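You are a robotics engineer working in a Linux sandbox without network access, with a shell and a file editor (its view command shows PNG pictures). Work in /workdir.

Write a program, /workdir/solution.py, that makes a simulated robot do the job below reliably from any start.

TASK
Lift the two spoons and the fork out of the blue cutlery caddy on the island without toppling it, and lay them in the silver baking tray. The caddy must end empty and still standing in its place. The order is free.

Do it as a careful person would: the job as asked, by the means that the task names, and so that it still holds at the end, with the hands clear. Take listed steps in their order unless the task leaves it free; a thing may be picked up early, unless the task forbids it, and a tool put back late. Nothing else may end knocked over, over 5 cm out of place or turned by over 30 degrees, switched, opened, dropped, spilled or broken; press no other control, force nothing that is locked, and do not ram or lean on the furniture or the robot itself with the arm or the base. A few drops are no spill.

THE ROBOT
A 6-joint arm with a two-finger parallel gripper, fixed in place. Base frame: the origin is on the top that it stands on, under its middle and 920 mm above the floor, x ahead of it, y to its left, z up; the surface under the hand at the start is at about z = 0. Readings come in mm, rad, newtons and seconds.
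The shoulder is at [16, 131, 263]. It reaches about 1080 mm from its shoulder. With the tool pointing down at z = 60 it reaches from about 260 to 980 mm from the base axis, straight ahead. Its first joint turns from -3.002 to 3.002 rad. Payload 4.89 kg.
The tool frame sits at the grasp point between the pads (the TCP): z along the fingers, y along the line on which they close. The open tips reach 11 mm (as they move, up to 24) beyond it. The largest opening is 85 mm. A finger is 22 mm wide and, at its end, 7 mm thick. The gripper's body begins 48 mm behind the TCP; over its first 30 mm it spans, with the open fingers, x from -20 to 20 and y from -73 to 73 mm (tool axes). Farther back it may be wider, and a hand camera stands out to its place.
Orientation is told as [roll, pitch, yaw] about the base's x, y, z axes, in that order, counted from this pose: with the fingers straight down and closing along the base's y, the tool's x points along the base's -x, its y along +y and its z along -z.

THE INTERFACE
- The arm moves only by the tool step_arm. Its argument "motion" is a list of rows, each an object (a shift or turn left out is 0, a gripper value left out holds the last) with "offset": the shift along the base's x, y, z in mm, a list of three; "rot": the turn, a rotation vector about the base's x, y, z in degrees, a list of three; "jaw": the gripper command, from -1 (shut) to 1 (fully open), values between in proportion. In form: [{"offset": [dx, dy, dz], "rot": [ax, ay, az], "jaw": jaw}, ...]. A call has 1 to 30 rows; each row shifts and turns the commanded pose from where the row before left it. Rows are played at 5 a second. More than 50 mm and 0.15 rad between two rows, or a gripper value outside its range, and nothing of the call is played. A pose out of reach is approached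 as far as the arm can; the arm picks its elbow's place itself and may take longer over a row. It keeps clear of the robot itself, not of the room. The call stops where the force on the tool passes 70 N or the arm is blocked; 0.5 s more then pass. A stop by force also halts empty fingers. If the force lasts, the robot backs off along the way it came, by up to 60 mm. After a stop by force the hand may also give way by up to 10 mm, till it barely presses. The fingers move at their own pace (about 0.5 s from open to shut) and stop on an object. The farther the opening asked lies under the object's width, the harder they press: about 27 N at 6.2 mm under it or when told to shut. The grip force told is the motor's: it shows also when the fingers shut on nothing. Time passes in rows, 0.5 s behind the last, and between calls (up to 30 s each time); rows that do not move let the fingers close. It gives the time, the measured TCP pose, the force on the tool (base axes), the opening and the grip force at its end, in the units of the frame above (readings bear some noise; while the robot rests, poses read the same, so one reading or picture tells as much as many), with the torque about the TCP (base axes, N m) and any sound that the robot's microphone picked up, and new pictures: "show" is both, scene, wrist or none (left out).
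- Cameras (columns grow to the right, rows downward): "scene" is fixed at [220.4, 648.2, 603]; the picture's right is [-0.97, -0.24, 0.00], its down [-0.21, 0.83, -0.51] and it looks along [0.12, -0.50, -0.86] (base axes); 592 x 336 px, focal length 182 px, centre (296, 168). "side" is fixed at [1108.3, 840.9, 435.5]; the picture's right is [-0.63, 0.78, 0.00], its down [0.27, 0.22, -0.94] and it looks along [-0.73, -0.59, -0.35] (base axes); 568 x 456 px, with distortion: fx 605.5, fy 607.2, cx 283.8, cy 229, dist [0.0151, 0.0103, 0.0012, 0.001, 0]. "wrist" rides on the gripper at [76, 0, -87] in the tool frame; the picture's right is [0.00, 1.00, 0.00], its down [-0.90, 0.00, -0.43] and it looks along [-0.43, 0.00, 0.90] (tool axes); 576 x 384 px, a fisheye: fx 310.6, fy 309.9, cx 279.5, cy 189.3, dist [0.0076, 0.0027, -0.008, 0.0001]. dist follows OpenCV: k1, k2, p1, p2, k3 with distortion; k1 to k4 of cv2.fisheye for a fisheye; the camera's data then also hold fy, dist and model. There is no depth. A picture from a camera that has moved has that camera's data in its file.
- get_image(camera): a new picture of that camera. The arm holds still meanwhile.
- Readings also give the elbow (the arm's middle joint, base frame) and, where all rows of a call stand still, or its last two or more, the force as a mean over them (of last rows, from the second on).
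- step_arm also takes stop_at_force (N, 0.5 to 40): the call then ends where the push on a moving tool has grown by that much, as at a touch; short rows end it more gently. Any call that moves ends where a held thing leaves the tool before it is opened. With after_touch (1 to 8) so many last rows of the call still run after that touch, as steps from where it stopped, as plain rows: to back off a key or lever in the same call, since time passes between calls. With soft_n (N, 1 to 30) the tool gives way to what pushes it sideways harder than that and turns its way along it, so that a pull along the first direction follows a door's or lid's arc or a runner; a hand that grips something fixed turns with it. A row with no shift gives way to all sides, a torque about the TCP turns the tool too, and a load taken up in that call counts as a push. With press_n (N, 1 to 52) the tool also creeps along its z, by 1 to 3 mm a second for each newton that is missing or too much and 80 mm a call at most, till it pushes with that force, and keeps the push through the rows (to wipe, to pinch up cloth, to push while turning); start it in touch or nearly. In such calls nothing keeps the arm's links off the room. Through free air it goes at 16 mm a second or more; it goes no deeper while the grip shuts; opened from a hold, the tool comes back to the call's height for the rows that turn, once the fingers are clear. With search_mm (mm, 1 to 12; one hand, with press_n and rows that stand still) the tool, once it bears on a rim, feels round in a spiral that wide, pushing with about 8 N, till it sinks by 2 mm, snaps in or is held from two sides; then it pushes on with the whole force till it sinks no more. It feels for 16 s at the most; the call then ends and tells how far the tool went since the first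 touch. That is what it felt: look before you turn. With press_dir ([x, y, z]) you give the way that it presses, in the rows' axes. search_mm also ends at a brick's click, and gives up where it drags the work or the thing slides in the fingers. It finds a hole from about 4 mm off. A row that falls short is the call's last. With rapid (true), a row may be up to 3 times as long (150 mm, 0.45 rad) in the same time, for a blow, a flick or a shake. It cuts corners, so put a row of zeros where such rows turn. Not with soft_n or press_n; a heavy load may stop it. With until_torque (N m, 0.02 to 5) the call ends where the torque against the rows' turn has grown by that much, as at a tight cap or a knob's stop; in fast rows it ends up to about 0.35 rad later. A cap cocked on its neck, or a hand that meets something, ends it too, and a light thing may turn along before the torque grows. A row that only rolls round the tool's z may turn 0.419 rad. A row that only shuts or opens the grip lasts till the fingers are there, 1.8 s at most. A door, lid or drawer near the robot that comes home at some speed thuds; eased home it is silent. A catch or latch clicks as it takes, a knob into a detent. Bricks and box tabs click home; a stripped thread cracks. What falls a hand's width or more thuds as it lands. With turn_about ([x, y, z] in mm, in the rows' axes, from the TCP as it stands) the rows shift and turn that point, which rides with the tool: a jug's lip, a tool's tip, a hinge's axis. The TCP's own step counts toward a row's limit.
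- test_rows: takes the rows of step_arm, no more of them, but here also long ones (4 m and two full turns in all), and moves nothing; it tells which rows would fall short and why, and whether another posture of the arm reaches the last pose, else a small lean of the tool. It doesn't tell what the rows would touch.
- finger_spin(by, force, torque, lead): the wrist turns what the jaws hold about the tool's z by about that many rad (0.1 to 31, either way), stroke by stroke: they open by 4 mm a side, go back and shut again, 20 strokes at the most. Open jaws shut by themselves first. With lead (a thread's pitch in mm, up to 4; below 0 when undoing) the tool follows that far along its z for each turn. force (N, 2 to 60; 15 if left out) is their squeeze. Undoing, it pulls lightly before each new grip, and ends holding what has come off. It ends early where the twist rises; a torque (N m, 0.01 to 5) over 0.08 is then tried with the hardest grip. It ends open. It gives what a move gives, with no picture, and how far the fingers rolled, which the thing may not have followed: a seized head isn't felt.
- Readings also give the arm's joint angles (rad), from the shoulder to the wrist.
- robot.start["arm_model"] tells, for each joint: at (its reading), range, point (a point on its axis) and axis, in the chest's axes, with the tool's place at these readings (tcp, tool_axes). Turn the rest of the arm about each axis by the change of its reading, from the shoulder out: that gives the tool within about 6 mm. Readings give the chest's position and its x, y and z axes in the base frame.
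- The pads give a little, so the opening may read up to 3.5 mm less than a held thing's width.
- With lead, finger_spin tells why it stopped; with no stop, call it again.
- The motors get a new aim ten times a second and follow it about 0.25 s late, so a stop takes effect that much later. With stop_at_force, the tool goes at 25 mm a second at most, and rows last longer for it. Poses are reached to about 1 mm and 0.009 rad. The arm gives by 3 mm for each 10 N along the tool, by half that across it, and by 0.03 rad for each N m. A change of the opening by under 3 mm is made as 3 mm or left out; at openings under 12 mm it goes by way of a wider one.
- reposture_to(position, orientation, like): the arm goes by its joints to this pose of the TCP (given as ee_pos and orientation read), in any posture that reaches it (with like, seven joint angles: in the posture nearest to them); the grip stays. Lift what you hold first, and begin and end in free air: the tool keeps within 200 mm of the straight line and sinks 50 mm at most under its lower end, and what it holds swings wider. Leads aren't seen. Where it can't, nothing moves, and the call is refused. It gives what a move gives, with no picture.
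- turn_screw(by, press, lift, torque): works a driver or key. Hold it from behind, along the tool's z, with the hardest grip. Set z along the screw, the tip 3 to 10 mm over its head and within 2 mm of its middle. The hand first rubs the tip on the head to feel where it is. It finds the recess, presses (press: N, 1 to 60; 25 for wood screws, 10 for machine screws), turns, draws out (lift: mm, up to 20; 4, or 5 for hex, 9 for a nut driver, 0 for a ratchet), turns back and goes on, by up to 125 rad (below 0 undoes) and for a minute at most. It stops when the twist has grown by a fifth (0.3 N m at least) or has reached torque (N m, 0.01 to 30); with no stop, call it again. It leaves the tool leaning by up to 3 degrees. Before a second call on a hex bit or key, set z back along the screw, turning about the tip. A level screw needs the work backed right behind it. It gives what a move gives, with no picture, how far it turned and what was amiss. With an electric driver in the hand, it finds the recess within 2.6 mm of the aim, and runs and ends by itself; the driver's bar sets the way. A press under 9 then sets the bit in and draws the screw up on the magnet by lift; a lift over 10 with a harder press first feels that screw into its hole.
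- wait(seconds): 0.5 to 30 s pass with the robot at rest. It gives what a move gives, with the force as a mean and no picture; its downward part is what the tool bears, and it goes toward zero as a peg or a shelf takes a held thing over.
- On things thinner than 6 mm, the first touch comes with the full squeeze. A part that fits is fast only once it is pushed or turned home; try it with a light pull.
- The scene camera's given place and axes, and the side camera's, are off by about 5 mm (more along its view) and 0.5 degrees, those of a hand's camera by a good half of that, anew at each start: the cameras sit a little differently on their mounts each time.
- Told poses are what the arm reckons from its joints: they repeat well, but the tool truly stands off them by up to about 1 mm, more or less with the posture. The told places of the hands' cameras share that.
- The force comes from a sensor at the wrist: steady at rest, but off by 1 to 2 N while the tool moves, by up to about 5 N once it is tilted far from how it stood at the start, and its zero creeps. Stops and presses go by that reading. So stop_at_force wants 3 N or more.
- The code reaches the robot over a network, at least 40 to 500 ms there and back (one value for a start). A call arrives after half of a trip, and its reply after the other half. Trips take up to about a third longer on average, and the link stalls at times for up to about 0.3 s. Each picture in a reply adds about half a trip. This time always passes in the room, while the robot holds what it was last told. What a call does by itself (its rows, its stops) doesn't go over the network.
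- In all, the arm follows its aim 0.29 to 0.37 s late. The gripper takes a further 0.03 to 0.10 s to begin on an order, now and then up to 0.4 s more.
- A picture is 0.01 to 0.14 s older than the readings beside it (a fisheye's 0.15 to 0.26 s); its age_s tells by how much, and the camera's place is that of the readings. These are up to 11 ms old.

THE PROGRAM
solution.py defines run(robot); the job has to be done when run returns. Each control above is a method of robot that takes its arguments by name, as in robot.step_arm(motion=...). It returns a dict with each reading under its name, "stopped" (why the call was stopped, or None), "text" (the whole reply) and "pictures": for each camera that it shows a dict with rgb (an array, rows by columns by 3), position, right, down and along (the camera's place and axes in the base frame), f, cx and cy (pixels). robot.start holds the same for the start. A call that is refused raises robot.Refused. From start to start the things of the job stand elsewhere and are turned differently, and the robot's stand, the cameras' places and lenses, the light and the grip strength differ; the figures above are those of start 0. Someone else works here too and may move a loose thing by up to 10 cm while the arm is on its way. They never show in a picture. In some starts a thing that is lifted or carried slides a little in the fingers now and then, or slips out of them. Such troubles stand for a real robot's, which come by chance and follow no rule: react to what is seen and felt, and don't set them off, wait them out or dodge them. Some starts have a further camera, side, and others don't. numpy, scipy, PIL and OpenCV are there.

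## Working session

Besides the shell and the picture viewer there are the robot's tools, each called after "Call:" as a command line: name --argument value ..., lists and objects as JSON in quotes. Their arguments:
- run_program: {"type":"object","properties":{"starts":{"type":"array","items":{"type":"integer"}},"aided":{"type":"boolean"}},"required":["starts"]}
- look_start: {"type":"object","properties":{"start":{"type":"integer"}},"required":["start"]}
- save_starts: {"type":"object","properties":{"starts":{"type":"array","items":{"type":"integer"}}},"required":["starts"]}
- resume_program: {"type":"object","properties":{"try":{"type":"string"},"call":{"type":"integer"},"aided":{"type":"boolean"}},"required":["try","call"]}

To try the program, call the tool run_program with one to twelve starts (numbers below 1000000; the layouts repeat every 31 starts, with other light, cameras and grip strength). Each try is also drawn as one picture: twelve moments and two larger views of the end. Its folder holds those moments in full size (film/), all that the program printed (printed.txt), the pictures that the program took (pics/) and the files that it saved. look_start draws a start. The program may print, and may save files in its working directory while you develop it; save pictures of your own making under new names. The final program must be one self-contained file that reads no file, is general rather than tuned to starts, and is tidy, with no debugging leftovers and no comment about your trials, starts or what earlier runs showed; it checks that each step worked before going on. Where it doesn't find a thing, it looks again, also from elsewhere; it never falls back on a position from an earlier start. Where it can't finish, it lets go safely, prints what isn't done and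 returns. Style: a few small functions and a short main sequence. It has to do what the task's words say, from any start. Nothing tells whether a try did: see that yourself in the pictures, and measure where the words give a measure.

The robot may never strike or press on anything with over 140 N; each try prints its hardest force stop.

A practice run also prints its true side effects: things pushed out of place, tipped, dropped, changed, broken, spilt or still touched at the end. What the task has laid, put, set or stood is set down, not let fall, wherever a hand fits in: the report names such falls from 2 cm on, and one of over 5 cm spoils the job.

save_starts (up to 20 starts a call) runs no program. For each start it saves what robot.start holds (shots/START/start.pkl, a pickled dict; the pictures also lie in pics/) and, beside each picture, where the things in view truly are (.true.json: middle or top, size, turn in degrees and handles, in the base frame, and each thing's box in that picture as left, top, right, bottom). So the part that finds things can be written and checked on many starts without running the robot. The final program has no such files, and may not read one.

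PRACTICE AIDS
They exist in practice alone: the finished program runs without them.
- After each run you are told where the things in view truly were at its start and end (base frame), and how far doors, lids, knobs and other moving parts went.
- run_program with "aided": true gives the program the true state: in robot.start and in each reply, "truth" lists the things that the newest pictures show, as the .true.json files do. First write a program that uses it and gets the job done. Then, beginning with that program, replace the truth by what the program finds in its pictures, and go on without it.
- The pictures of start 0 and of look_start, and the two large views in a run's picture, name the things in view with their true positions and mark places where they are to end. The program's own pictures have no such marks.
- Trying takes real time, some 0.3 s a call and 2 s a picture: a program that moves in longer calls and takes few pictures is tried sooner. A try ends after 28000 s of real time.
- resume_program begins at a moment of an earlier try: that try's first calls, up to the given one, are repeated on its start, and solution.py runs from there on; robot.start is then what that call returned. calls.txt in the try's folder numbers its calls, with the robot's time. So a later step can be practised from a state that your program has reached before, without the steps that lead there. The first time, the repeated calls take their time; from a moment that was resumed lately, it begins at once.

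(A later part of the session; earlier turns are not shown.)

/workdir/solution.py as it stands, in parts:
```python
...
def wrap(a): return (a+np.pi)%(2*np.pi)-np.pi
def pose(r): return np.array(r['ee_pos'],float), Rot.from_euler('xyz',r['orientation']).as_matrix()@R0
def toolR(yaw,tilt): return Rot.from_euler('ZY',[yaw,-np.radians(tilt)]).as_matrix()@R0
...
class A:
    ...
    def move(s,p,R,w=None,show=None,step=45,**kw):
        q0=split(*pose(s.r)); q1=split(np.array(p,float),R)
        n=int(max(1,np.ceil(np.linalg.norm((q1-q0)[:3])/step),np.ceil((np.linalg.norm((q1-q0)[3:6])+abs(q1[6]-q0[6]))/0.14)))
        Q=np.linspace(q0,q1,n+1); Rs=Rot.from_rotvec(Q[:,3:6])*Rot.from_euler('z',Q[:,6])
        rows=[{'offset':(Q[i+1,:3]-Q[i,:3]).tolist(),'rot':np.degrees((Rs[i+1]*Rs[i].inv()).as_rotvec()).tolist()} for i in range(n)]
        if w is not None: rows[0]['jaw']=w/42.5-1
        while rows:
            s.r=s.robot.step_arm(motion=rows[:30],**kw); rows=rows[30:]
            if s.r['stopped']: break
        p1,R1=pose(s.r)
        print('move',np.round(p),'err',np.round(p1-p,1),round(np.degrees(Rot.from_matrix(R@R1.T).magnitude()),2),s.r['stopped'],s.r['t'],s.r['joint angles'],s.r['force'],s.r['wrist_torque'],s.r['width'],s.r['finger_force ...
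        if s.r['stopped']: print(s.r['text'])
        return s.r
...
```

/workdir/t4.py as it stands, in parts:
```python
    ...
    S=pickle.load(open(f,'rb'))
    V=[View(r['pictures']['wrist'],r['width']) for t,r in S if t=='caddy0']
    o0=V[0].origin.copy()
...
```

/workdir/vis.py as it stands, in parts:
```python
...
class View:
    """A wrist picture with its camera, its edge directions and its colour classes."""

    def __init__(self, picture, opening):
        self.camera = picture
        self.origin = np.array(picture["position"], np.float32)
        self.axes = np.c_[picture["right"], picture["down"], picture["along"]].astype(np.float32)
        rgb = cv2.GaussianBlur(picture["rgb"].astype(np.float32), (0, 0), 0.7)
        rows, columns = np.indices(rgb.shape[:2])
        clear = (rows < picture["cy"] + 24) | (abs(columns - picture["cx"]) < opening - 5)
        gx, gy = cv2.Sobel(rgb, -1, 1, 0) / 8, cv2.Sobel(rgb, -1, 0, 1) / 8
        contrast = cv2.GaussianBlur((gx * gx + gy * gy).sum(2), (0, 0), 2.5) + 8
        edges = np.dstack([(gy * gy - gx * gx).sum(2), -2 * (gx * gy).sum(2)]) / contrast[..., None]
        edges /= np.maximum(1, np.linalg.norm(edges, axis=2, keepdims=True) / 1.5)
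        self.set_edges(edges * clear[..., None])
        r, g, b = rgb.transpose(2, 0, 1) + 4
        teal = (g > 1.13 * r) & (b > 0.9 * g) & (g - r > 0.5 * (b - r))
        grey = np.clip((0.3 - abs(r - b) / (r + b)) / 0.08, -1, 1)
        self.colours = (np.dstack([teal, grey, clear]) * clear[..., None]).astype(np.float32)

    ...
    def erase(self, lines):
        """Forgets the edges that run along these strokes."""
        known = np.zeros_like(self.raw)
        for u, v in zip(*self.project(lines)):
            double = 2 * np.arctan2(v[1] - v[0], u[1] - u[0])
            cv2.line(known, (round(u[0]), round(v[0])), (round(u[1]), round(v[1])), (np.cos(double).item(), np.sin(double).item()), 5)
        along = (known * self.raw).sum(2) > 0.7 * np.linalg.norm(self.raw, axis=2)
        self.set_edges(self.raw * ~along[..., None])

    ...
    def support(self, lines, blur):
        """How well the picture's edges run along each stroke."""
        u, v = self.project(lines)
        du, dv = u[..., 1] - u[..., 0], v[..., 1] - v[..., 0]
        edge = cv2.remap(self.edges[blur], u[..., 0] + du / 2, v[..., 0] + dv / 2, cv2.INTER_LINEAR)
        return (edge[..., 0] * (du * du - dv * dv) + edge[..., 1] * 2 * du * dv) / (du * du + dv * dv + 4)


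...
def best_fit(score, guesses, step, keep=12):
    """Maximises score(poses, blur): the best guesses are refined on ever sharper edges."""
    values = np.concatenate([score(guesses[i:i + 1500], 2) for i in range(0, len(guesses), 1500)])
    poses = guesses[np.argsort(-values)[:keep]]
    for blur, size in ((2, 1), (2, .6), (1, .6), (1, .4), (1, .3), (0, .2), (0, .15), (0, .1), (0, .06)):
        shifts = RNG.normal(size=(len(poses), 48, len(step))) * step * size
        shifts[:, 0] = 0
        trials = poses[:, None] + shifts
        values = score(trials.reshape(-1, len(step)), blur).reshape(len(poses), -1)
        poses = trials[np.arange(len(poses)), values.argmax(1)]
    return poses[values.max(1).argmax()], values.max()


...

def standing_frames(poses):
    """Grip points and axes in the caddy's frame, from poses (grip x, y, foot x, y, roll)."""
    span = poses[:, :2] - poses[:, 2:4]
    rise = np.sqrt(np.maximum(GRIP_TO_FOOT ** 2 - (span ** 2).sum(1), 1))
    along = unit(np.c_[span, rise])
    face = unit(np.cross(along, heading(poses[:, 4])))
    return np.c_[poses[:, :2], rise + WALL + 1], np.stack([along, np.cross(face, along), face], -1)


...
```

```bash
cd /workdir; cat > core.py <<'E'
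"""Takes the two spoons and the fork out of the cutlery caddy and lays them in the baking tray.

Everything is found with the wrist camera, by fitting the things' outlines to several pictures.
Lengths are in mm and angles in rad; a flat pose is (x, y, yaw) in the base frame.
"""
from collections import namedtuple

import cv2
import numpy as np
from scipy.spatial.transform import Rotation

UP = np.array([0.0, 0.0, 1.0])
FINGERS_DOWN = np.diag([-1.0, 1.0, -1.0])
RNG = np.random.default_rng(0)

CADDY_HALF, WALL, DIVIDER_TOP, WALL_TOP = 60.0, 5.0, 117.0, 125.0
GABLE = [(-60, 125), (-32, 141.5), (0, 148), (32, 141.5), (60, 125)]
TRAY_HALF, TRAY_TOP, TRAY_FLOOR, TRAY_RIM = np.array([195.0, 135.0]), 17.0, 4.0, 15.0
HEAD_TO_MIDDLE, HEAD_TO_FOOT, HALF_LENGTH = 69.0, 164.0, 95.0
PIECES, ATTEMPTS = 3, 10
WIDE, CARRY_HEIGHT, REACH = 85.0, 250.0, 820.0

# Where the tool takes a piece, and the tool's tilt, roll and offset from the piece's middle when laying it.
Grasp = namedtuple("Grasp", "position axes tilt roll offset")


class Stuck(Exception):
    """The job cannot be carried on."""


# ---------------------------------------------------------------- geometry

def unit(v):
    return v / np.linalg.norm(v, axis=-1, keepdims=True)


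def heading(angle):
    return np.stack([np.cos(angle), np.sin(angle), np.zeros_like(angle)], -1)


def bearing(point):
    return np.arctan2(point[..., 1], point[..., 0])


def wrap(angle):
    return (angle + np.pi) % (2 * np.pi) - np.pi


def about_z(angle):
    return Rotation.from_rotvec(np.multiply.outer(angle, UP))


def lattice(*ranges):
    return np.stack(np.meshgrid(*ranges, indexing="ij"), -1).reshape(-1, len(ranges))


def to_base(frame, poses):
    """Flat poses given in a flat frame, in the base frame."""
    return about_z(frame[2]).apply(poses) + frame


def from_base(frame, poses):
    return about_z(-frame[2]).apply(poses - frame)


def spine(poses):
    """Points along the pieces whose middles have these flat poses."""
    return poses[:, None, :2] + heading(poses[:, 2:])[..., :2] * np.linspace(-HALF_LENGTH, HALF_LENGTH, 9)[:, None]


def strokes(polylines, step):
    """Cuts polylines into short strokes: an array of (start, end) pairs."""
    cuts = []
    for corners in map(np.array, polylines):
        for a, b in zip(corners[:-1], corners[1:]):
            points = np.linspace(a, b, max(1, round(np.linalg.norm(b - a) / step)) + 1)
            cuts += zip(points[:-1], points[1:])
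    return np.array(cuts)


def caddy_outline():
    lines = []
    for side in (-1, 1):
        for out in (CADDY_HALF - 0.5, CADDY_HALF - WALL + 0.5):
            lines.append([(x, side * out, z) for x, z in GABLE])
            lines.append([(side * out, -55, WALL_TOP), (side * out, 55, WALL_TOP)])
        lines.append([(side * 1.5, -55, DIVIDER_TOP), (side * 1.5, 55, DIVIDER_TOP)])
        lines.append([(-55, side * 1.5, DIVIDER_TOP), (55, side * 1.5, DIVIDER_TOP)])
    return strokes(lines, 16)


def tray_outline(margin=0.0, z=TRAY_TOP):
    (x, y), (far_x, far_y) = TRAY_HALF - 20, TRAY_HALF + margin
    lines = [[(-x, side * far_y, z), (x, side * far_y, z)] for side in (-1, 1)]
    return strokes(lines + [[(side * far_x, -y, z), (side * far_x, y, z)] for side in (-1, 1)], 20)


def cutlery_outlines():
    """Outlines with the origin in the head, x from handle to head and z through the face."""
    turn = np.linspace(-2.85, 2.85, 27)
    spoon = [np.c_[31.5 * np.cos(turn) - 5, 20 * np.sin(turn), 4 + 0 * turn]]
    fork = []
    for side in (-1, 1):
        spoon.append([(-HEAD_TO_FOOT, 7.5 * side, -2), (-37, 3.5 * side, -2)])
        fork.append([(x, y * side, 0) for x, y in ((-HEAD_TO_FOOT, 7.5), (-32, 3.5), (-16, 12.5), (26, 12.5))])
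        fork += [[(-6, y * side, 0), (26, y * side, 0)] for y in (2, 5.3, 9.2)]
    return {"spoon": strokes(spoon, 11), "fork": strokes(fork, 11)}


CADDY, CUTLERY = caddy_outline(), cutlery_outlines()


def placed(outline, origins, axes):
    lines = outline.reshape(-1, 3).astype(np.float32) @ axes.transpose(0, 2, 1).astype(np.float32)
    return (lines + origins[:, None].astype(np.float32)).reshape(len(origins), -1, 2, 3)


def upright(outline, poses, z=0.0):
    """An outline at each of the flat poses."""
    return placed(outline, np.c_[poses[:, :2], np.full(len(poses), z)], about_z(poses[:, 2]).as_matrix())


# ---------------------------------------------------------------- seeing

class View:
    """A wrist picture with its camera, its edge directions and its colour classes."""

    def __init__(self, picture, opening, mounting_error):
        self.camera = picture
        self.axes = np.c_[picture["right"], picture["down"], picture["along"]].astype(np.float32)
        self.origin = np.float32(picture["position"] + self.axes @ mounting_error)
        rgb = cv2.GaussianBlur(picture["rgb"].astype(np.float32), (0, 0), 0.7)
        rows, columns = np.indices(rgb.shape[:2])
        clear = (rows < picture["cy"] + 24) | (abs(columns - picture["cx"]) < opening - 5)
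        gx, gy = cv2.Sobel(rgb, -1, 1, 0) / 8, cv2.Sobel(rgb, -1, 0, 1) / 8
        contrast = cv2.GaussianBlur((gx * gx + gy * gy).sum(2), (0, 0), 2.5) + 8
        edges = np.dstack([(gy * gy - gx * gx).sum(2), -2 * (gx * gy).sum(2)]) / contrast[..., None]
        edges /= np.maximum(1, np.linalg.norm(edges, axis=2, keepdims=True) / 1.5)
        self.set_edges(edges * clear[..., None])
        r, g, b = rgb.transpose(2, 0, 1) + 4
        teal = (g > 1.13 * r) & (b > 0.9 * g) & (g - r > 0.5 * (b - r))
        grey = np.clip((0.3 - abs(r - b) / (r + b)) / 0.08, -1, 1)
        self.colours = (np.dstack([teal, grey, clear]) * clear[..., None]).astype(np.float32)

    def set_edges(self, edges):
        self.raw = edges.astype(np.float32)
        self.edges = [cv2.GaussianBlur(self.raw, (0, 0), blur) for blur in (0.6, 1.6, 3.2)]

    def erase(self, lines):
        """Forgets the edges that run along these strokes."""
        known = np.zeros_like(self.raw)
        for u, v in zip(*self.project(lines)):
            double = 2 * float(np.arctan2(v[1] - v[0], u[1] - u[0]))
            ends = [(round(x), round(y)) for x, y in zip(u, v)]
            cv2.line(known, *ends, (np.cos(double), np.sin(double)), 5)
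        along = (known * self.raw).sum(2) > 0.7 * np.linalg.norm(self.raw, axis=2)
        self.set_edges(self.raw * ~along[..., None])

    def project(self, points):
        """The fisheye's columns and rows of base-frame points."""
        cam = self.camera
        x, y, z = ((points.astype(np.float32) - self.origin).reshape(-1, 3) @ self.axes).T
        radius = np.sqrt(x * x + y * y) + np.float32(1e-6)
        angle = np.arctan2(radius, z)
        scale = angle * np.polyval(np.float32([*cam["dist"][::-1], 1]), np.minimum(angle * angle, 1.5)) / radius
        u, v = float(cam["f"]) * scale * x + float(cam["cx"]), float(cam["fy"]) * scale * y + float(cam["cy"])
        return u.reshape(points.shape[:-1]), v.reshape(points.shape[:-1])

    def colours_at(self, points):
        return cv2.remap(self.colours, *self.project(points), cv2.INTER_LINEAR)

    def support(self, lines, blur):
        """How well the picture's edges run along each stroke."""
        u, v = self.project(lines)
        du, dv = u[..., 1] - u[..., 0], v[..., 1] - v[..., 0]
        edge = cv2.remap(self.edges[blur], u[..., 0] + du / 2, v[..., 0] + dv / 2, cv2.INTER_LINEAR)
        return (edge[..., 0] * (du * du - dv * dv) + edge[..., 1] * 2 * du * dv) / (du * du + dv * dv + 4)


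def colours(views, points):
    """Teal, grey and visibility at the points, each a mean over the views that show the point."""
    total = sum(view.colours_at(points) for view in views)
    return np.moveaxis(total / np.maximum(total[..., 2:], 1), -1, 0)


def support(views, lines, blur):
    """The edge support of each stroke, as a mean over the views that show it."""
    shown = sum(view.colours_at(lines.mean(-2))[..., 2] for view in views)
    return sum(view.support(lines, blur) for view in views) / np.maximum(shown, 1)


def match(views, lines, blur):
    return np.mean([view.support(lines, blur).mean(1) for view in views], 0)


def plane(centre, half, cell, z):
    ticks = np.arange(-half, half + 1, cell)
    return lattice(centre[0] + ticks, centre[1] + ticks, [z]).reshape(len(ticks), len(ticks), 3)


def best_fit(score, guesses, step, keep=12):
    """Maximises score(poses, blur): the best guesses are refined on ever sharper edges."""
    values = np.concatenate([score(guesses[i:i + 1500], 2) for i in range(0, len(guesses), 1500)])
    poses = guesses[np.argsort(-values)[:keep]]
    for blur, size in ((2, 1), (2, .6), (1, .6), (1, .4), (1, .3), (0, .2), (0, .15), (0, .1), (0, .06)):
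        shifts = RNG.normal(size=(len(poses), 48, len(step))) * step * size
        shifts[:, 0] = 0
        trials = poses[:, None] + shifts
        values = score(trials.reshape(-1, len(step)), blur).reshape(len(poses), -1)
        poses = trials[np.arange(len(poses)), values.argmax(1)]
    return poses[values.max(1).argmax()], values.max()


def fit_caddy(views, near=(0, 0), within=1000):
    """The caddy's flat pose and the quality of the fit."""
    grid = plane(near, within, 10, DIVIDER_TOP)
    teal = cv2.blur(colours(views, grid)[0], (11, 11)) * (np.linalg.norm(grid[..., :2] - near[:2], axis=2) < within)
    x, y, _ = grid.reshape(-1, 3)[teal.argmax()]
    shifts = np.arange(-60, 61, 4)
    guesses = lattice(x + shifts, y + shifts, np.radians(np.arange(0, 180, 6)))
    pose, _ = best_fit(lambda poses, blur: match(views, upright(CADDY, poses), blur), guesses, [3, 3, 0.05])
    return pose, support(views, upright(CADDY, pose[None]), 0).mean()


def calibrate(views, caddy):
    """Refits the caddy together with the camera's mounting error, by which it corrects the views."""
    def score(poses, blur):
        lines = upright(CADDY, poses)
        return np.mean([match([view], lines - (poses[:, 3:] @ view.axes.T)[:, None, None], blur) for view in views], 0)

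    shifts = np.arange(-6, 7, 3.0)
    guesses = lattice([0], [0], [0, np.pi / 2], shifts, shifts, shifts) + np.r_[caddy, 0, 0, 0]
    pose, _ = best_fit(score, guesses, [2, 2, 0.02, 2, 2, 3])
    for view in views:
        view.origin += view.axes @ pose[3:]
    return pose[:3], pose[3:], min(match([view], upright(CADDY, pose[None]), 0)[0] for view in views)


def caddy_in_place(view, caddy):
    shifts = np.arange(-4, 5, 2)
    quality = match([view], upright(CADDY, caddy + lattice(shifts, shifts, [-0.03, 0, 0.03])), 0).max()
    return quality > max(0.18, 0.65 * fit_caddy([view], caddy, 160)[1])


def fit_tray(views, near=(0, 0), within=950):
    """The tray's flat pose and the quality of the fit: a grey rectangle with an edge round it."""
    grid = plane(near, within + 270, 10, TRAY_TOP)
    grey, allowed = colours(views, grid)[1], np.linalg.norm(grid[..., :2] - near[:2], axis=2) < within
    guesses = []
    for yaw in np.radians(np.arange(0, 180, 4)):
        out = (abs(plane((0, 0), 270, 10, 0) @ about_z(yaw).as_matrix())[..., :2] - TRAY_HALF).max(2)
        inside, ring = (out < -5) & (out > -60), (out > 5) & (out < 35)
        response = cv2.filter2D(grey, -1, inside / inside.sum() - ring / ring.sum())
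        guesses += [(x, y, yaw) for x, y, _ in grid[allowed][np.argsort(-response[allowed])[:60]]]
    rim, inner, outer = (tray_outline(margin) for margin in (0, -7, 7))

    def score(poses, blur):
        step = colours(views, upright(inner, poses).mean(2))[1] - colours(views, upright(outer, poses).mean(2))[1]
        return (0.4 * support(views, upright(rim, poses), blur) + 0.3 * step).mean(1)
    return best_fit(score, np.array(guesses), [6, 6, 0.04])


def standing_frames(poses):
    """Head points and axes in the caddy's frame, from poses (head x, y, foot x, y, roll)."""
    span = poses[:, :2] - poses[:, 2:4]
    rise = np.sqrt(np.maximum(HEAD_TO_FOOT ** 2 - (span ** 2).sum(1), 1))
    along = unit(np.c_[span, rise])
    face = unit(np.cross(along, heading(poses[:, 4])))
    return np.c_[poses[:, :2], rise + WALL + 1], np.stack([along, np.cross(face, along), face], -1)


def fit_standing(views, caddy, kind, cell):
    """Head point, axes and quality of one kind of cutlery standing in the compartment with the signs cell."""
    turn, shift = about_z(caddy[2]).as_matrix(), np.r_[caddy[:2], 0]
    outline = CUTLERY[kind]
    weight = np.where(outline[:, 0, 0] > -38, 1.0, 0.6)

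    def score(poses, blur):
        heads, axes = standing_frames(poses)
        local = placed(outline, heads, axes)[:, :, 0]
        lines = placed(outline, heads @ turn.T + shift, turn @ axes)
        total, facing = [], []
        for view in views:
            eye = np.float32((view.origin - shift) @ turn)
            ray = eye - local
            mouth = (local + ray * ((DIVIDER_TOP - local[..., 2:]) / ray[..., 2:]))[..., :2] * np.float32(cell)
            shown = (local[..., 2] > DIVIDER_TOP) | (np.maximum(abs(mouth[..., 0] - 28), abs(mouth[..., 1] - 28)) < 26)
            total.append((view.support(lines, blur) * shown) @ weight / weight.sum())
            facing.append(np.minimum(abs((unit(eye - heads) * axes[..., 2]).sum(1)) / 0.6, 1) + 0.05)
        neck = poses[:, 2:4] + axes[:, :2, 0] / axes[:, 2:, 0] * (DIVIDER_TOP - WALL)
        astray = np.maximum(abs(np.c_[neck * cell, poses[:, 2:4] * cell] - 28.5) - 27, 0).sum(1)
        return np.average(total, 0, facing) - 0.02 * astray

    necks, feet = np.arange(3, 56, 4.0), [5, 20, 36, 52]
    spots = lattice(necks, necks, feet, feet, np.radians(np.arange(0, 360 if kind == "spoon" else 180, 30)))
    neck, foot = spots[:, :2] * cell, spots[:, 2:4] * cell
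    heads = foot + unit(np.c_[neck - foot, np.full(len(spots), DIVIDER_TOP - WALL)])[:, :2] * HEAD_TO_FOOT
    pose, quality = best_fit(score, np.c_[heads, foot, spots[:, 4]], [2.5, 2.5, 8, 8, 0.25], keep=30)
    heads, axes = standing_frames(pose[None])
    return turn @ heads[0] + shift, turn @ axes[0], quality


def find_standing(views, caddy):
    """The head point and axes of each piece that stands in the caddy."""
    for view in views:
        view.erase(upright(CADDY, caddy[None])[0])
    fits = [max((fit_standing(views, caddy, kind, cell) for kind in CUTLERY), key=lambda fit: fit[2])
            for cell in lattice([-1, 1], [-1, 1])]
    log("standing", [round(float(f[2]), 2) for f in fits])
    return [(head, axes) for head, axes, quality in fits if quality > 0.4]


def edge_guesses(views, outline, centre, z):
    """Flat poses round the centre at which an outline lying at height z meets the most edges."""
    cell, middle = 3.0, 40
    grid = plane(centre, 285, cell, z)
    maps = [support(views, grid[:, :, None] + np.outer([-5, 5], heading(angle)), 1) for angle in (0.0, np.pi / 4)]
    guesses = []
    for yaw in np.radians(np.arange(0, 360, 3)):
        lines = about_z(yaw).apply(outline.reshape(-1, 3)).reshape(-1, 2, 3)
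        spots = tuple(np.round(lines.mean(1)[:, :2] / cell).astype(int).T + middle)
        response = 0
        for edges, wave in zip(maps, (np.cos, np.sin)):
            template = np.zeros((2 * middle + 1, 2 * middle + 1), np.float32)
            np.add.at(template, spots, wave(2 * bearing(lines[:, 1] - lines[:, 0])))
            response += cv2.filter2D(edges, -1, template, borderType=cv2.BORDER_CONSTANT)
        guesses += [(x, y, yaw) for x, y, _ in grid.reshape(-1, 3)[np.argpartition(-response, 25, axis=None)[:25]]]
    return np.array(guesses)


def fit_lying(views, kind, centre, z):
    """The flat pose of the middle of one kind of cutlery lying at height z, its outline and the quality."""
    outline = CUTLERY[kind] + [HEAD_TO_MIDDLE, 0, 0]
    head = CUTLERY[kind][:, 0, 0] > -36

    def score(poses, blur):
        edges = support(views, upright(outline, poses, z), blur)
        parts = np.c_[edges[:, head].mean(1), edges[:, ~head].mean(1)]
        return (parts.mean(1) + parts.min(1)) / 2
    pose, quality = best_fit(score, edge_guesses(views, outline, centre, z), [2, 2, 0.03], keep=40)
    return pose, upright(outline, pose[None], z)[0], quality


def find_lying(views, tray, centre):
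    """The flat poses of the pieces that lie round the centre."""
    rim = [tray_outline(-inset, TRAY_TOP - min(inset, 13)) for inset in np.arange(-2, 21, 3.0)]
    lines, found = upright(np.concatenate(rim), tray[None])[0], []
    while len(found) < PIECES:
        for view in views:
            view.erase(lines)
        pose, lines, quality = max((fit_lying(views, kind, centre, TRAY_FLOOR + 2) for kind in CUTLERY), key=lambda fit: fit[2])
        log("lying", np.round(pose, 1), round(float(quality), 2))
        if quality < 0.35:
            break
        found.append(pose)
    return np.reshape(found, (-1, 3))


# ---------------------------------------------------------------- moving

def tool_axes(yaw, tilt=0.0, roll=0.0):
    """The tool with its fingers down, tilted toward the yaw and then rolled about that heading."""
    return Rotation.from_euler("ZXY", [yaw, roll, -tilt]).as_matrix() @ FINGERS_DOWN


def posture(position, axes):
    """The tool's lean (a rotation vector) and twist, counted from its bearing."""
    turn = about_z(-bearing(position)) * Rotation.from_matrix(axes @ FINGERS_DOWN)
    twist = wrap(2 * np.arctan2(*turn.as_quat()[2:]))
    return np.r_[(turn * about_z(-twist)).as_rotvec(), twist]


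def rows_between(start, goal, step, turn=0.135):
    """Rows along a straight line that bends round the base and keeps the wrist within its range."""
    points = np.linspace(start[0], goal[0], 1000)
    radius = np.linalg.norm(points[:, :2], axis=1, keepdims=True)
    points[:, :2] *= np.maximum(1, min(radius[0, 0], radius[-1, 0], 480) / radius)
    postures = np.linspace(posture(*start), posture(*goal), len(points))
    turns = about_z(bearing(points)) * Rotation.from_rotvec(postures[:, :3]) * about_z(postures[:, 3])
    effort = np.maximum(np.linalg.norm(np.diff(points, axis=0), axis=1) / step, (turns[1:] * turns[:-1].inv()).magnitude() / turn)
    total = np.r_[0, np.cumsum(effort + 1e-9)]
    marks = np.searchsorted(total, np.linspace(0, total[-1], int(total[-1]) + 2))
    return [{"offset": (points[b] - points[a]).tolist(), "rot": (turns[b] * turns[a].inv()).as_rotvec(degrees=True).tolist()}
            for a, b in zip(marks[:-1], marks[1:])]


class Arm:
    def __init__(self, robot):
        self.robot, self.state = robot, robot.start
        self.mounting_error = np.zeros(3)

    def pose(self):
        axes = Rotation.from_euler("xyz", self.state["orientation"]).as_matrix() @ FINGERS_DOWN
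        return np.array(self.state["ee_pos"], float), axes

    def holds(self):
        return self.state["finger_force"] > 5 and self.state["width"] > 1.2

    def can_reach(self, *poses):
        rows = [row for a, b in zip((self.pose(), *poses), poses) for row in rows_between(a, b, 200, 0.4)]
        return "would fall short" not in self.robot.test_rows(motion=rows)["text"]

    def move(self, position, axes, step=45, **options):
        """Tells whether the tool got there."""
        for _ in range(5):
            rows = rows_between(self.pose(), (position, axes), step)
            self.state = self.robot.step_arm(motion=rows[:30], **options)
            if len(rows) <= 30 or self.state["stopped"]:
                break
        log("move", np.round(position), np.round(self.pose()[0] - position), self.state["stopped"], self.state["width"], self.state["finger_force"], self.state["t"], quiet=True)
        return np.linalg.norm(self.pose()[0] - position) < 4

    def shift(self, offset, step=45, **options):
        position, axes = self.pose()
        return self.move(position + offset, axes, step, **options)

    def rise_to(self, height):
        self.shift(UP * max(0, height - self.pose()[0][2]))

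    def grip(self, opening, offset=(0, 0, 0)):
        self.state = self.robot.step_arm(motion=[{"jaw": 2 * opening / WIDE - 1, "offset": list(map(float, offset))}])

    def look(self):
        self.state = self.robot.step_arm(motion=[{}])
        picture = self.robot.get_image(camera="wrist")["pictures"]["wrist"]
        return View(picture, self.state["width"], self.mounting_error)

    def look_round(self, centre, height, twists):
        """Pictures from over the centre, with the tool at each of the twists (degrees)."""
        self.rise_to(min(height, CARRY_HEIGHT))
        position = heading(bearing(centre[:2])) * np.clip(np.hypot(*centre[:2]), 330, REACH) + UP * height
        views = []
        for twist in np.radians(twists) * (1 if posture(*self.pose())[3] < 0 else -1):
            self.move(position, tool_axes(bearing(position) + twist))
            views.append(self.look())
        return views


# ---------------------------------------------------------------- the job

class Island:
    """What is known of the things: the caddy's and the tray's poses, and the pieces in the tray's frame."""

    def __init__(self):
        self.caddy = self.tray = None
        self.laid = np.empty((0, 3))

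    def set_tray(self, pose):
        if self.tray is not None:
            pose[2] = self.tray[2] + wrap(2 * (pose[2] - self.tray[2])) / 2
        self.tray = pose


def survey(arm, island):
    """Finds the caddy and the tray in a fan of pictures from high up."""
    arm.rise_to(380)
    for radius, height, bearings in ((500, 480, (-55, 0, 55)), (600, 400, (-70, -25, 25, 70))):
        views = []
        for angle in np.radians(bearings) * (1 if arm.pose()[0][1] < 0 else -1):
            for tilt in (-0.3, 0.25):
                arm.move(radius * heading(angle) + UP * height, tool_axes(angle, tilt))
                views.append(arm.look())
        (caddy, caddy_quality), (tray, tray_quality) = fit_caddy(views), fit_tray(views)
        log("survey", np.round(caddy, 1), round(float(caddy_quality), 2), np.round(tray, 1), round(float(tray_quality), 2))
        if caddy_quality > 0.2 and tray_quality > 0.35:
            island.caddy = caddy
            island.set_tray(tray)
            return
    raise Stuck("the caddy and the tray were not both found")


def inspect_caddy(arm, island):
    """Looks into the caddy from all round; gives the pieces that stand in it."""
    for attempt in range(4):
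        views = arm.look_round(island.caddy, 270, range(-150, 151, 60))
        caddy, correction, quality = calibrate(views, fit_caddy(views, island.caddy, 200)[0])
        log("caddy", np.round(caddy, 1), np.round(correction, 1), round(float(quality), 2))
        centred = np.linalg.norm((caddy - island.caddy)[:2]) < 25
        island.caddy = caddy
        if quality > 0.45 and centred:
            arm.mounting_error += correction
            return find_standing(views, caddy)
        if attempt % 2:
            survey(arm, island)
    raise Stuck("the caddy could not be made out from near by")


def inspect_tray(arm, island):
    """Looks at the tray from three sides and notes the pieces that lie within its rim."""
    for attempt in range(3):
        views = arm.look_round(island.tray, CARRY_HEIGHT, (-120, 0, 120))
        tray, quality = fit_tray(views, island.tray, 200)
        log("tray", np.round(tray, 1), round(float(quality), 2))
        if quality > 0.35:
            island.set_tray(tray)
            pieces = from_base(island.tray, find_lying(views, tray, tray)) if True else None
            island.laid = pieces[(abs(spine(pieces)) < TRAY_HALF).all((1, 2))]
            return
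        survey(arm, island)
    raise Stuck("the tray could not be made out from near by")


def pick_standing(arm, island, pieces):
    """Takes the highest piece by the faces of its head, with the fingers slanting down and outward."""
    head, frame = max(pieces, key=lambda piece: piece[0][2])
    along, across = frame[:, 0], frame[:, 1] * np.sign(frame[:2, 1] @ head[:2])
    x, z = unit(-along - across), unit(across - along)
    grasp = Grasp(head - 10 * z, np.c_[x, np.cross(z, x), z], np.radians(-38), np.radians(20), (HEAD_TO_MIDDLE + 6, 10))
    arm.grip(19)
    if arm.move(grasp.position + 70 * along, grasp.axes) and caddy_in_place(arm.look(), island.caddy):
        if arm.move(grasp.position, grasp.axes, 20, stop_at_force=4):
            arm.grip(0)
            if arm.holds():
                arm.shift(190 * unit(along + UP), 25)
                return grasp
            arm.grip(19)
        arm.shift(70 * along, 20)
    log("pick failed")
    return grasp


def choose_spot(arm, island, grasp):
    """The tool's pose over the roomiest place in the tray that the arm can lay the held piece on."""
    spots = lattice(np.arange(-140, 141, 10.0), np.arange(-90, 91, 5.0), np.radians(np.arange(0, 360, 15)))
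    points = spine(spots)
    room = (TRAY_HALF - TRAY_RIM - 20 - abs(points)).min((1, 2)) - 0.02 * np.linalg.norm(spots[:, :2], axis=1)
    for point in spine(island.laid).reshape(-1, 2):
        room = np.minimum(room, np.linalg.norm(points - point, axis=2).min(1) - 40 - 0.02 * abs(spots[:, 0]))
    options = []
    for yaw in np.unique(spots[:, 2]):
        best = np.where(spots[:, 2] == yaw, room, -np.inf).argmax()
        spot = to_base(island.tray, spots[best])
        position = to_base(spot, [*grasp.offset, 0]) * [1, 1, 0]
        axes = tool_axes(spot[2], grasp.tilt, grasp.roll)
        options.append((room[best] - 3 * abs(posture(position, axes)[3]), position, axes))
    for _, position, axes in sorted(options, key=lambda option: -option[0]):
        if arm.can_reach((position + UP * CARRY_HEIGHT, axes), (position + UP * 15, axes)):
            return position, axes
    raise Stuck("no place in the tray is within reach")


def tray_stayed(arm, island):
    """Looks for the tray from where the hand is, and notes where it is now."""
    tray, quality = fit_tray([arm.look()], island.tray, 160)
    log("over", np.round(tray, 1), round(float(quality), 2))
    if quality < 0.3:
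        inspect_tray(arm, island)
        return False
    before = island.tray
    island.set_tray(tray)
    return (abs(island.tray - before) < [15, 15, 0.08]).all()


def set_down(arm, position, axes):
    """Lowers the piece till it touches and lets it go there; tells whether it came down far enough for that."""
    arm.move(position + UP * 65, axes)
    if arm.holds():
        arm.move(position + UP * 15, axes, 5, stop_at_force=4)
    down = arm.pose()[0][2] < 45
    log("down", np.round(arm.pose()[0], 1), arm.state["width"])
    if down:
        arm.grip(26, UP * 3)
    leaning = unit(UP - axes[:, 1] * axes[2, 1] * 1.3)
    arm.shift(60 * leaning, 15)
    return down


def lay(arm, island, grasp):
    """Carries the held piece to the tray and lays it there."""
    for attempt in range(4):
        if not arm.holds():
            break
        position, axes = choose_spot(arm, island, grasp)
        arm.rise_to(CARRY_HEIGHT)
        if arm.move(position + UP * CARRY_HEIGHT, axes) and arm.holds() and tray_stayed(arm, island):
            set_down(arm, position, axes)
    if arm.holds():
        raise Stuck("a piece could not be set down in the tray")


def run(robot):
    arm, island = Arm(robot), Island()
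    try:
        arm.grip(WIDE)
        survey(arm, island)
        for _ in range(ATTEMPTS):
            arm.grip(WIDE)
            standing = inspect_caddy(arm, island)
            if not standing:
                break
            grasp = pick_standing(arm, island, standing)
            if arm.holds():
                lay(arm, island, grasp)
                arm.rise_to(CARRY_HEIGHT)
                arm.grip(WIDE)
                inspect_tray(arm, island)
        print(len(island.laid), "laid")
    except Stuck as trouble:
        print("Not done:", trouble)
E
cat > devtail.py <<'E'


def log(*a, quiet=False):
    text = " ".join(map(str, a))
    open("log.txt", "a").write(text + "\n")
    if not quiet:
        print(text)
E
cat core.py devtail.py > solution.py; python3 -c "
import solution as s, numpy as np
r=s.rows_between((np.array([-150,500,300.]),s.tool_axes(1.0)),(np.array([300,-400,480.]),s.tool_axes(-1,0.3)),45); print(len(r),max(np.linalg.norm(x['offset']) for x in r),max(np.linalg.norm(x['rot']) for x in r))
print(s.rows_between((np.array([150,500,300.]),s.tool_axes(1.0)),(np.array([150,500,300.]),s.tool_axes(1.0)),45))
print(s.from_base(np.array([1,2,.3]),np.empty((0,3))), s.to_base(np.array([1,2,.3]),[1,2,0]))
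"; grep -o '.*test_rows.*' runs/006_start29/calls.txt | head -3; head -c 1500 runs/006_start29/printed.txt
```

```text
32 47.967519452850226 5.316350728410853
[{'offset': [0.0, 0.0, 0.0], 'rot': [0.0, 0.0, 0.0]}]
[] [1.36429608 4.20619318 0.3       ]
3 5.1 s test_rows
4 5.2 s test_rows
5 5.2 s test_rows
orientation: [0.0, 0.002, 1.911]
force: [0.3, 0.2, 0.2]
wrist_torque: [-0.04, 0.02, 0.01]
width: 85.1
finger_force: 0.1
joint angles: [1.801, -0.08, 0.0, 1.524, 1.442, 1.571, -0.11]
elbow: [61.0, -34.2, 686.9]
out of reach, approached as far as the arm can: row 15 (row 15: the arm would meet the robot's body; short by 16.0 mm and 0.087 rad)
joints allow a turn about the tool's z of: [3.142, -2.793]
chest position: [-0.1, 0.0, 262.9]
chest axes: [[1.0, 0.0, 0.0], [0.0, 1.0, 0.0], [0.0, 0.0, 1.0]]
{'stopped': None, 'text': "would fall short: row 1 (row 1: the arm would meet the robot's body; short by 294.0 mm and 0.0 rad; another posture of the arm reaches the last pose)", 'would fall short': "row 1 (row 1: the arm would meet the robot's body; short by 294.0 mm and 0.0 rad; another posture of the arm reaches the last pose)", 'truth': [{'name': 'spoon', 'centre': [727.0, 395.0, 101.0], 'size': [191.0, 40.0, 8.0], 'yaw': 93.0, 'tilt': 94, 'foot_top_z': [6.0, 196.0]}, {'name': 'baking tray', 'centre': [254.0, 326.0, 9.0], 'size': [390.0, 270.0, 18.0], 'yaw': 36.0, 'tilt': 0, 'foot_top_z': [0.0, 18.0]}, {'name': 'spoon', 'centre': [730.0, 333.0, 93.0], 'size': [191.0, 40.0, 8.0], 'yaw': 93.0, 'tilt': 113, 'foot_top_z': [4.0, 182.0]}, {'name': 'fork', 'centre': [789.0, 302.0, 100.0], 'size': [190.0, 25.0, 4.0], 'yaw': -88.0, 'tilt': 83, 'foot_top_z': [6.0, 195.0]}, {'name': 'cutlery caddy', 'centre': [758.0, 348.0, 74.0], 'size': [120.0, 120.0, 148.0], 'yaw': -177.0, 'tilt': 0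, 'foo
```

```bash
cd /workdir; sed -i 's/step=45/step=44/' core.py; cat core.py devtail.py > solution.py
```

```text
(no output)
```

Call:
run_program --starts '[29,7,18]'

```text
start 29: the program ran to its end; ended at 304 s after 184 calls; force stops 0; side effects: none; picture: runs/007_start29/film.png
truly, at the start (base frame, mm): spoon middle [727.0, 395.0, 101.0], turned 93.0 degrees; baking tray middle [254.0, 326.0, 9.0], turned 36.0 degrees; spoon middle [730.0, 333.0, 93.0], turned 93.0 degrees; fork middle [789.0, 302.0, 100.0], turned -88.0 degrees; cutlery caddy middle [758.0, 348.0, 74.0], turned -177.0 degrees
truly, at the end (base frame, mm): spoon middle [260.0, 328.0, 8.0], turned 55.0 degrees; baking tray middle [255.0, 326.0, 9.0], turned 36.0 degrees; spoon middle [232.0, 345.0, 8.0], turned 60.0 degrees; fork middle [269.0, 315.0, 9.0], turned 41.0 degrees; cutlery caddy middle [758.0, 348.0, 74.0], turned -177.0 degrees; mug middle [437.0, 110.0, 49.0], turned 135.0 degrees
survey [758.5 341.5   0. ] 0.55 [258.2 323.3   0.6] 0.88
caddy [7.578e+02 3.476e+02 1.000e-01] [ 1.8 -0.7 -0.9] 0.73
standing [0.7, 0.52, 0.82, 0.21]
over [254.  325.    0.6] 0.53
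down [297.6 388.4  31.2] 7.9
tray [253.9 324.9   0.6] 0.91
lying [210.3 544.4   3.9] 0.79
lying [ 52.6 458.8   0.7] 0.78
lying [327.9 108.1   0.7] 0.71
caddy [7.577e+02 3.476e+02 1.000e-01] [-0.1 -0.1 -0.4] 0.81
standing [0.73, 0.22, 0.81, 0.19]
over [256.  325.6   0.6] 0.5
down [293.7 389.3  37.2] 2.6
tray [254.  324.8   0.6] 0.9
lying [ 53.7 459.7   0.7] 0.79
lying [211.6 545.9   3.9] 0.78
lying [329.3 108.9   0.7] 0.72
caddy [7.575e+02 3.476e+02 1.000e-01] [-0.   0.1 -0.1] 0.9
standing [0.73, 0.22, 0.19, 0.2]
over [256.  325.8   0.6] 0.53
down [293.7 389.4  39. ] 7.9
tray [254.2 325.    0.6] 0.91
lying [211.8 546.    3.9] 0.79
lying [ 55.8 461.9   0.7] 0.77
lying [329.2 108.9   0.7] 0.7
caddy [7.577e+02 3.476e+02 1.000e-01] [ 0.  -0.1 -0.2] 0.92
standing [0.2, 0.19, 0.18, 0.17]
0 laid

start 7: the program ran to its end; ended at 361 s after 206 calls; force stops 0; side effects: none; picture: runs/007_start7/film.png
truly, at the start (base frame, mm): spoon middle [285.0, 723.0, 101.0], turned 138.0 degrees; baking tray middle [51.0, 693.0, 9.0], turned 91.0 degrees; spoon middle [331.0, 682.0, 93.0], turned 138.0 degrees; fork middle [395.0, 701.0, 100.0], turned -43.0 degrees; cutlery caddy middle [340.0, 712.0, 74.0], turned -132.0 degrees
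truly, at the end (base frame, mm): spoon middle [65.0, 695.0, 8.0], turned -64.0 degrees; baking tray middle [51.0, 693.0, 9.0], turned 91.0 degrees; spoon middle [64.0, 697.0, 18.0], turned -69.0 degrees; fork middle [71.0, 697.0, 12.0], turned -73.0 degrees; cutlery caddy middle [340.0, 712.0, 74.0], turned -132.0 degrees
survey [337.9 712.9   0.8] 0.54 [ 48.1 693.1   1.6] 0.77
caddy [340.  711.9   0.8] [-0.8 -0.4  0.6] 0.83
standing [0.7, 0.56, 0.73, 0.18]
over [ 51.  669.1   1.6] 0.4
over [ 50.7 693.2   1.6] 0.52
over [ 50.6 692.9   1.6] 0.42
down [ 80.9 624.1  31.5] 8.1
tray [ 50.8 692.5   1.6] 0.85
lying [-148.7  673.9    1.5] 0.69
lying [-228.5  712.     1.5] 0.67
lying [218.7 744.8   4.8] 0.63
caddy [339.9 712.    0.8] [-0.2  0.1 -0.1] 0.88
standing [0.73, 0.21, 0.75, 0.19]
over [ 50.6 692.6   1.6] 0.4
down [ 81.4 624.2  36.3] 2.9
tray [ 50.4 692.9   1.6] 0.86
lying [-148.9  673.1    1.5] 0.71
lying [-227.7  714.5    1.5] 0.69
lying [218.8 745.5   4.8] 0.65
caddy [339.8 712.1   0.8] [0. 0. 0.] 0.95
standing [0.73, 0.22, 0.18, 0.19]
over [ 50.2 688.1   1.6] 0.41
down [ 80.3 623.8  43.4] 8.1
tray [ 50.8 692.8   1.6] 0.86
lying [-148.7  675.8    1.5] 0.7
lying [-227.7  715.7    1.5] 0.68
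lying [219.1 741.4   4.8] 0.64
caddy [339.9 712.    0.8] [ 0.1 -0.  -0.1] 0.99
standing [0.22, 0.24, 0.19, 0.2]
0 laid

start 18: the program ran to its end; ended at 389 s after 184 calls; force stops 0; side effects: none; picture: runs/007_start18/film.png
truly, at the start (base frame, mm): spoon middle [535.0, 57.0, 101.0], turned 138.0 degrees; baking tray middle [264.0, -354.0, 9.0], turned 74.0 degrees; spoon middle [581.0, 16.0, 93.0], turned 138.0 degrees; fork middle [644.0, 35.0, 100.0], turned -43.0 degrees; cutlery caddy middle [590.0, 46.0, 74.0], turned -132.0 degrees; mug middle [531.0, -349.0, 49.0], turned 180.0 degrees
truly, at the end (base frame, mm): spoon middle [277.0, -353.0, 9.0], turned -77.0 degrees; baking tray middle [264.0, -354.0, 9.0], turned 74.0 degrees; spoon middle [286.0, -352.0, 15.0], turned -94.0 degrees; fork middle [271.0, -354.0, 13.0], turned -83.0 degrees; cutlery caddy middle [588.0, 46.0, 74.0], turned -133.0 degrees
survey [589.9  46.9   0.8] 0.65 [ 264.5 -353.9    1.3] 0.9
caddy [588.9  45.6   0.8] [-1.7 -1.8 -1.4] 0.83
standing [0.69, 0.55, 0.71, 0.21]
over [ 263.1 -354.1    1.3] 0.59
down [ 272.4 -429.2   31.1] 8.0
tray [ 262.4 -354.6    1.3] 1.02
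lying [ 477.2 -414.7    4.8] 0.71
lying [ 424.1 -462.4    1.5] 0.65
lying [  20.7 -388.6    1.7] 0.62
caddy [587.9  46.    0.8] [-0.2 -0.  -0.3] 0.92
standing [0.7, 0.2, 0.67, 0.21]
over [ 262.3 -353.9    1.3] 0.56
down [ 270.2 -430.3   34.9] 3.2
tray [ 262.6 -354.2    1.3] 1.02
lying [ 477.5 -413.6    4.8] 0.71
lying [ 424.5 -459.4    1.5] 0.65
lying [  20.4 -388.8    1.7] 0.63
caddy [587.8  45.9   0.8] [ 0.1  0.1 -0.1] 0.99
standing [0.7, 0.2, 0.24, 0.2]
over [ 261.8 -354.6    1.3] 0.6
down [ 270.7 -430.4   40.7] 8.0
tray [ 262.4 -354.1    1.3] 1.03
lying [ 477.6 -415.     4.8] 0.71
lying [ 424.7 -457.4    1.5] 0.65
lying [  20.2 -389.6    1.7] 0.62
caddy [587.5  46.2   0.8] [ 0.1  0.  -0.2] 1.02
standing [0.23, 0.2, 0.24, 0.18]
0 laid
```

```bash
cd /workdir; cat > devdrop.py <<'E'

import pickle
def run(robot):
    arm, island = Arm(robot), Island()
    shots=[]
    get=robot.get_image
    class R:
        start=robot.start
        def __getattr__(s,n): return getattr(robot,n)
        def get_image(s,**k):
            r=get(**k); shots.append((tag[0],{**arm.state,**r})); return r
    tag=['survey']; arm.robot=R()
    try:
        arm.grip(WIDE); survey(arm, island)
        tag[0]='caddy'; standing=sorted(inspect_caddy(arm, island),key=lambda p:-p[0][2]); spots=[]
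        for k,piece in enumerate(standing):
            tag[0]='pre'
            grasp=pick_standing(arm,island,[piece])
            if not arm.holds(): continue
            position,axes=choose_spot(arm,island,grasp)
            rows=rows_between(arm.pose(),(position+UP*250,axes),44)
            n=int(len(rows)*(0.45,0.2,0.65)[k])
            rows[n]['jaw']=0.0
            arm.state=robot.step_arm(motion=rows[:n+3][:30]); arm.grip(WIDE); spots.append(arm.pose()[0]); arm.rise_to(330)
        tag[0]='fan'; survey(arm,island)
        for k,s in enumerate(spots):
            tag[0]='spot%d'%k; arm.look_round(s,270,(-120,0,120))
        tag[0]='tray'; arm.look_round(island.tray,250,(-120,0,120))
        print(spots)
    finally:
        pickle.dump((shots,arm.mounting_error,island.caddy,island.tray),open('shots.pkl','wb'))
E
cat core.py devtail.py devdrop.py > solution.py
```

```text
(no output)
```

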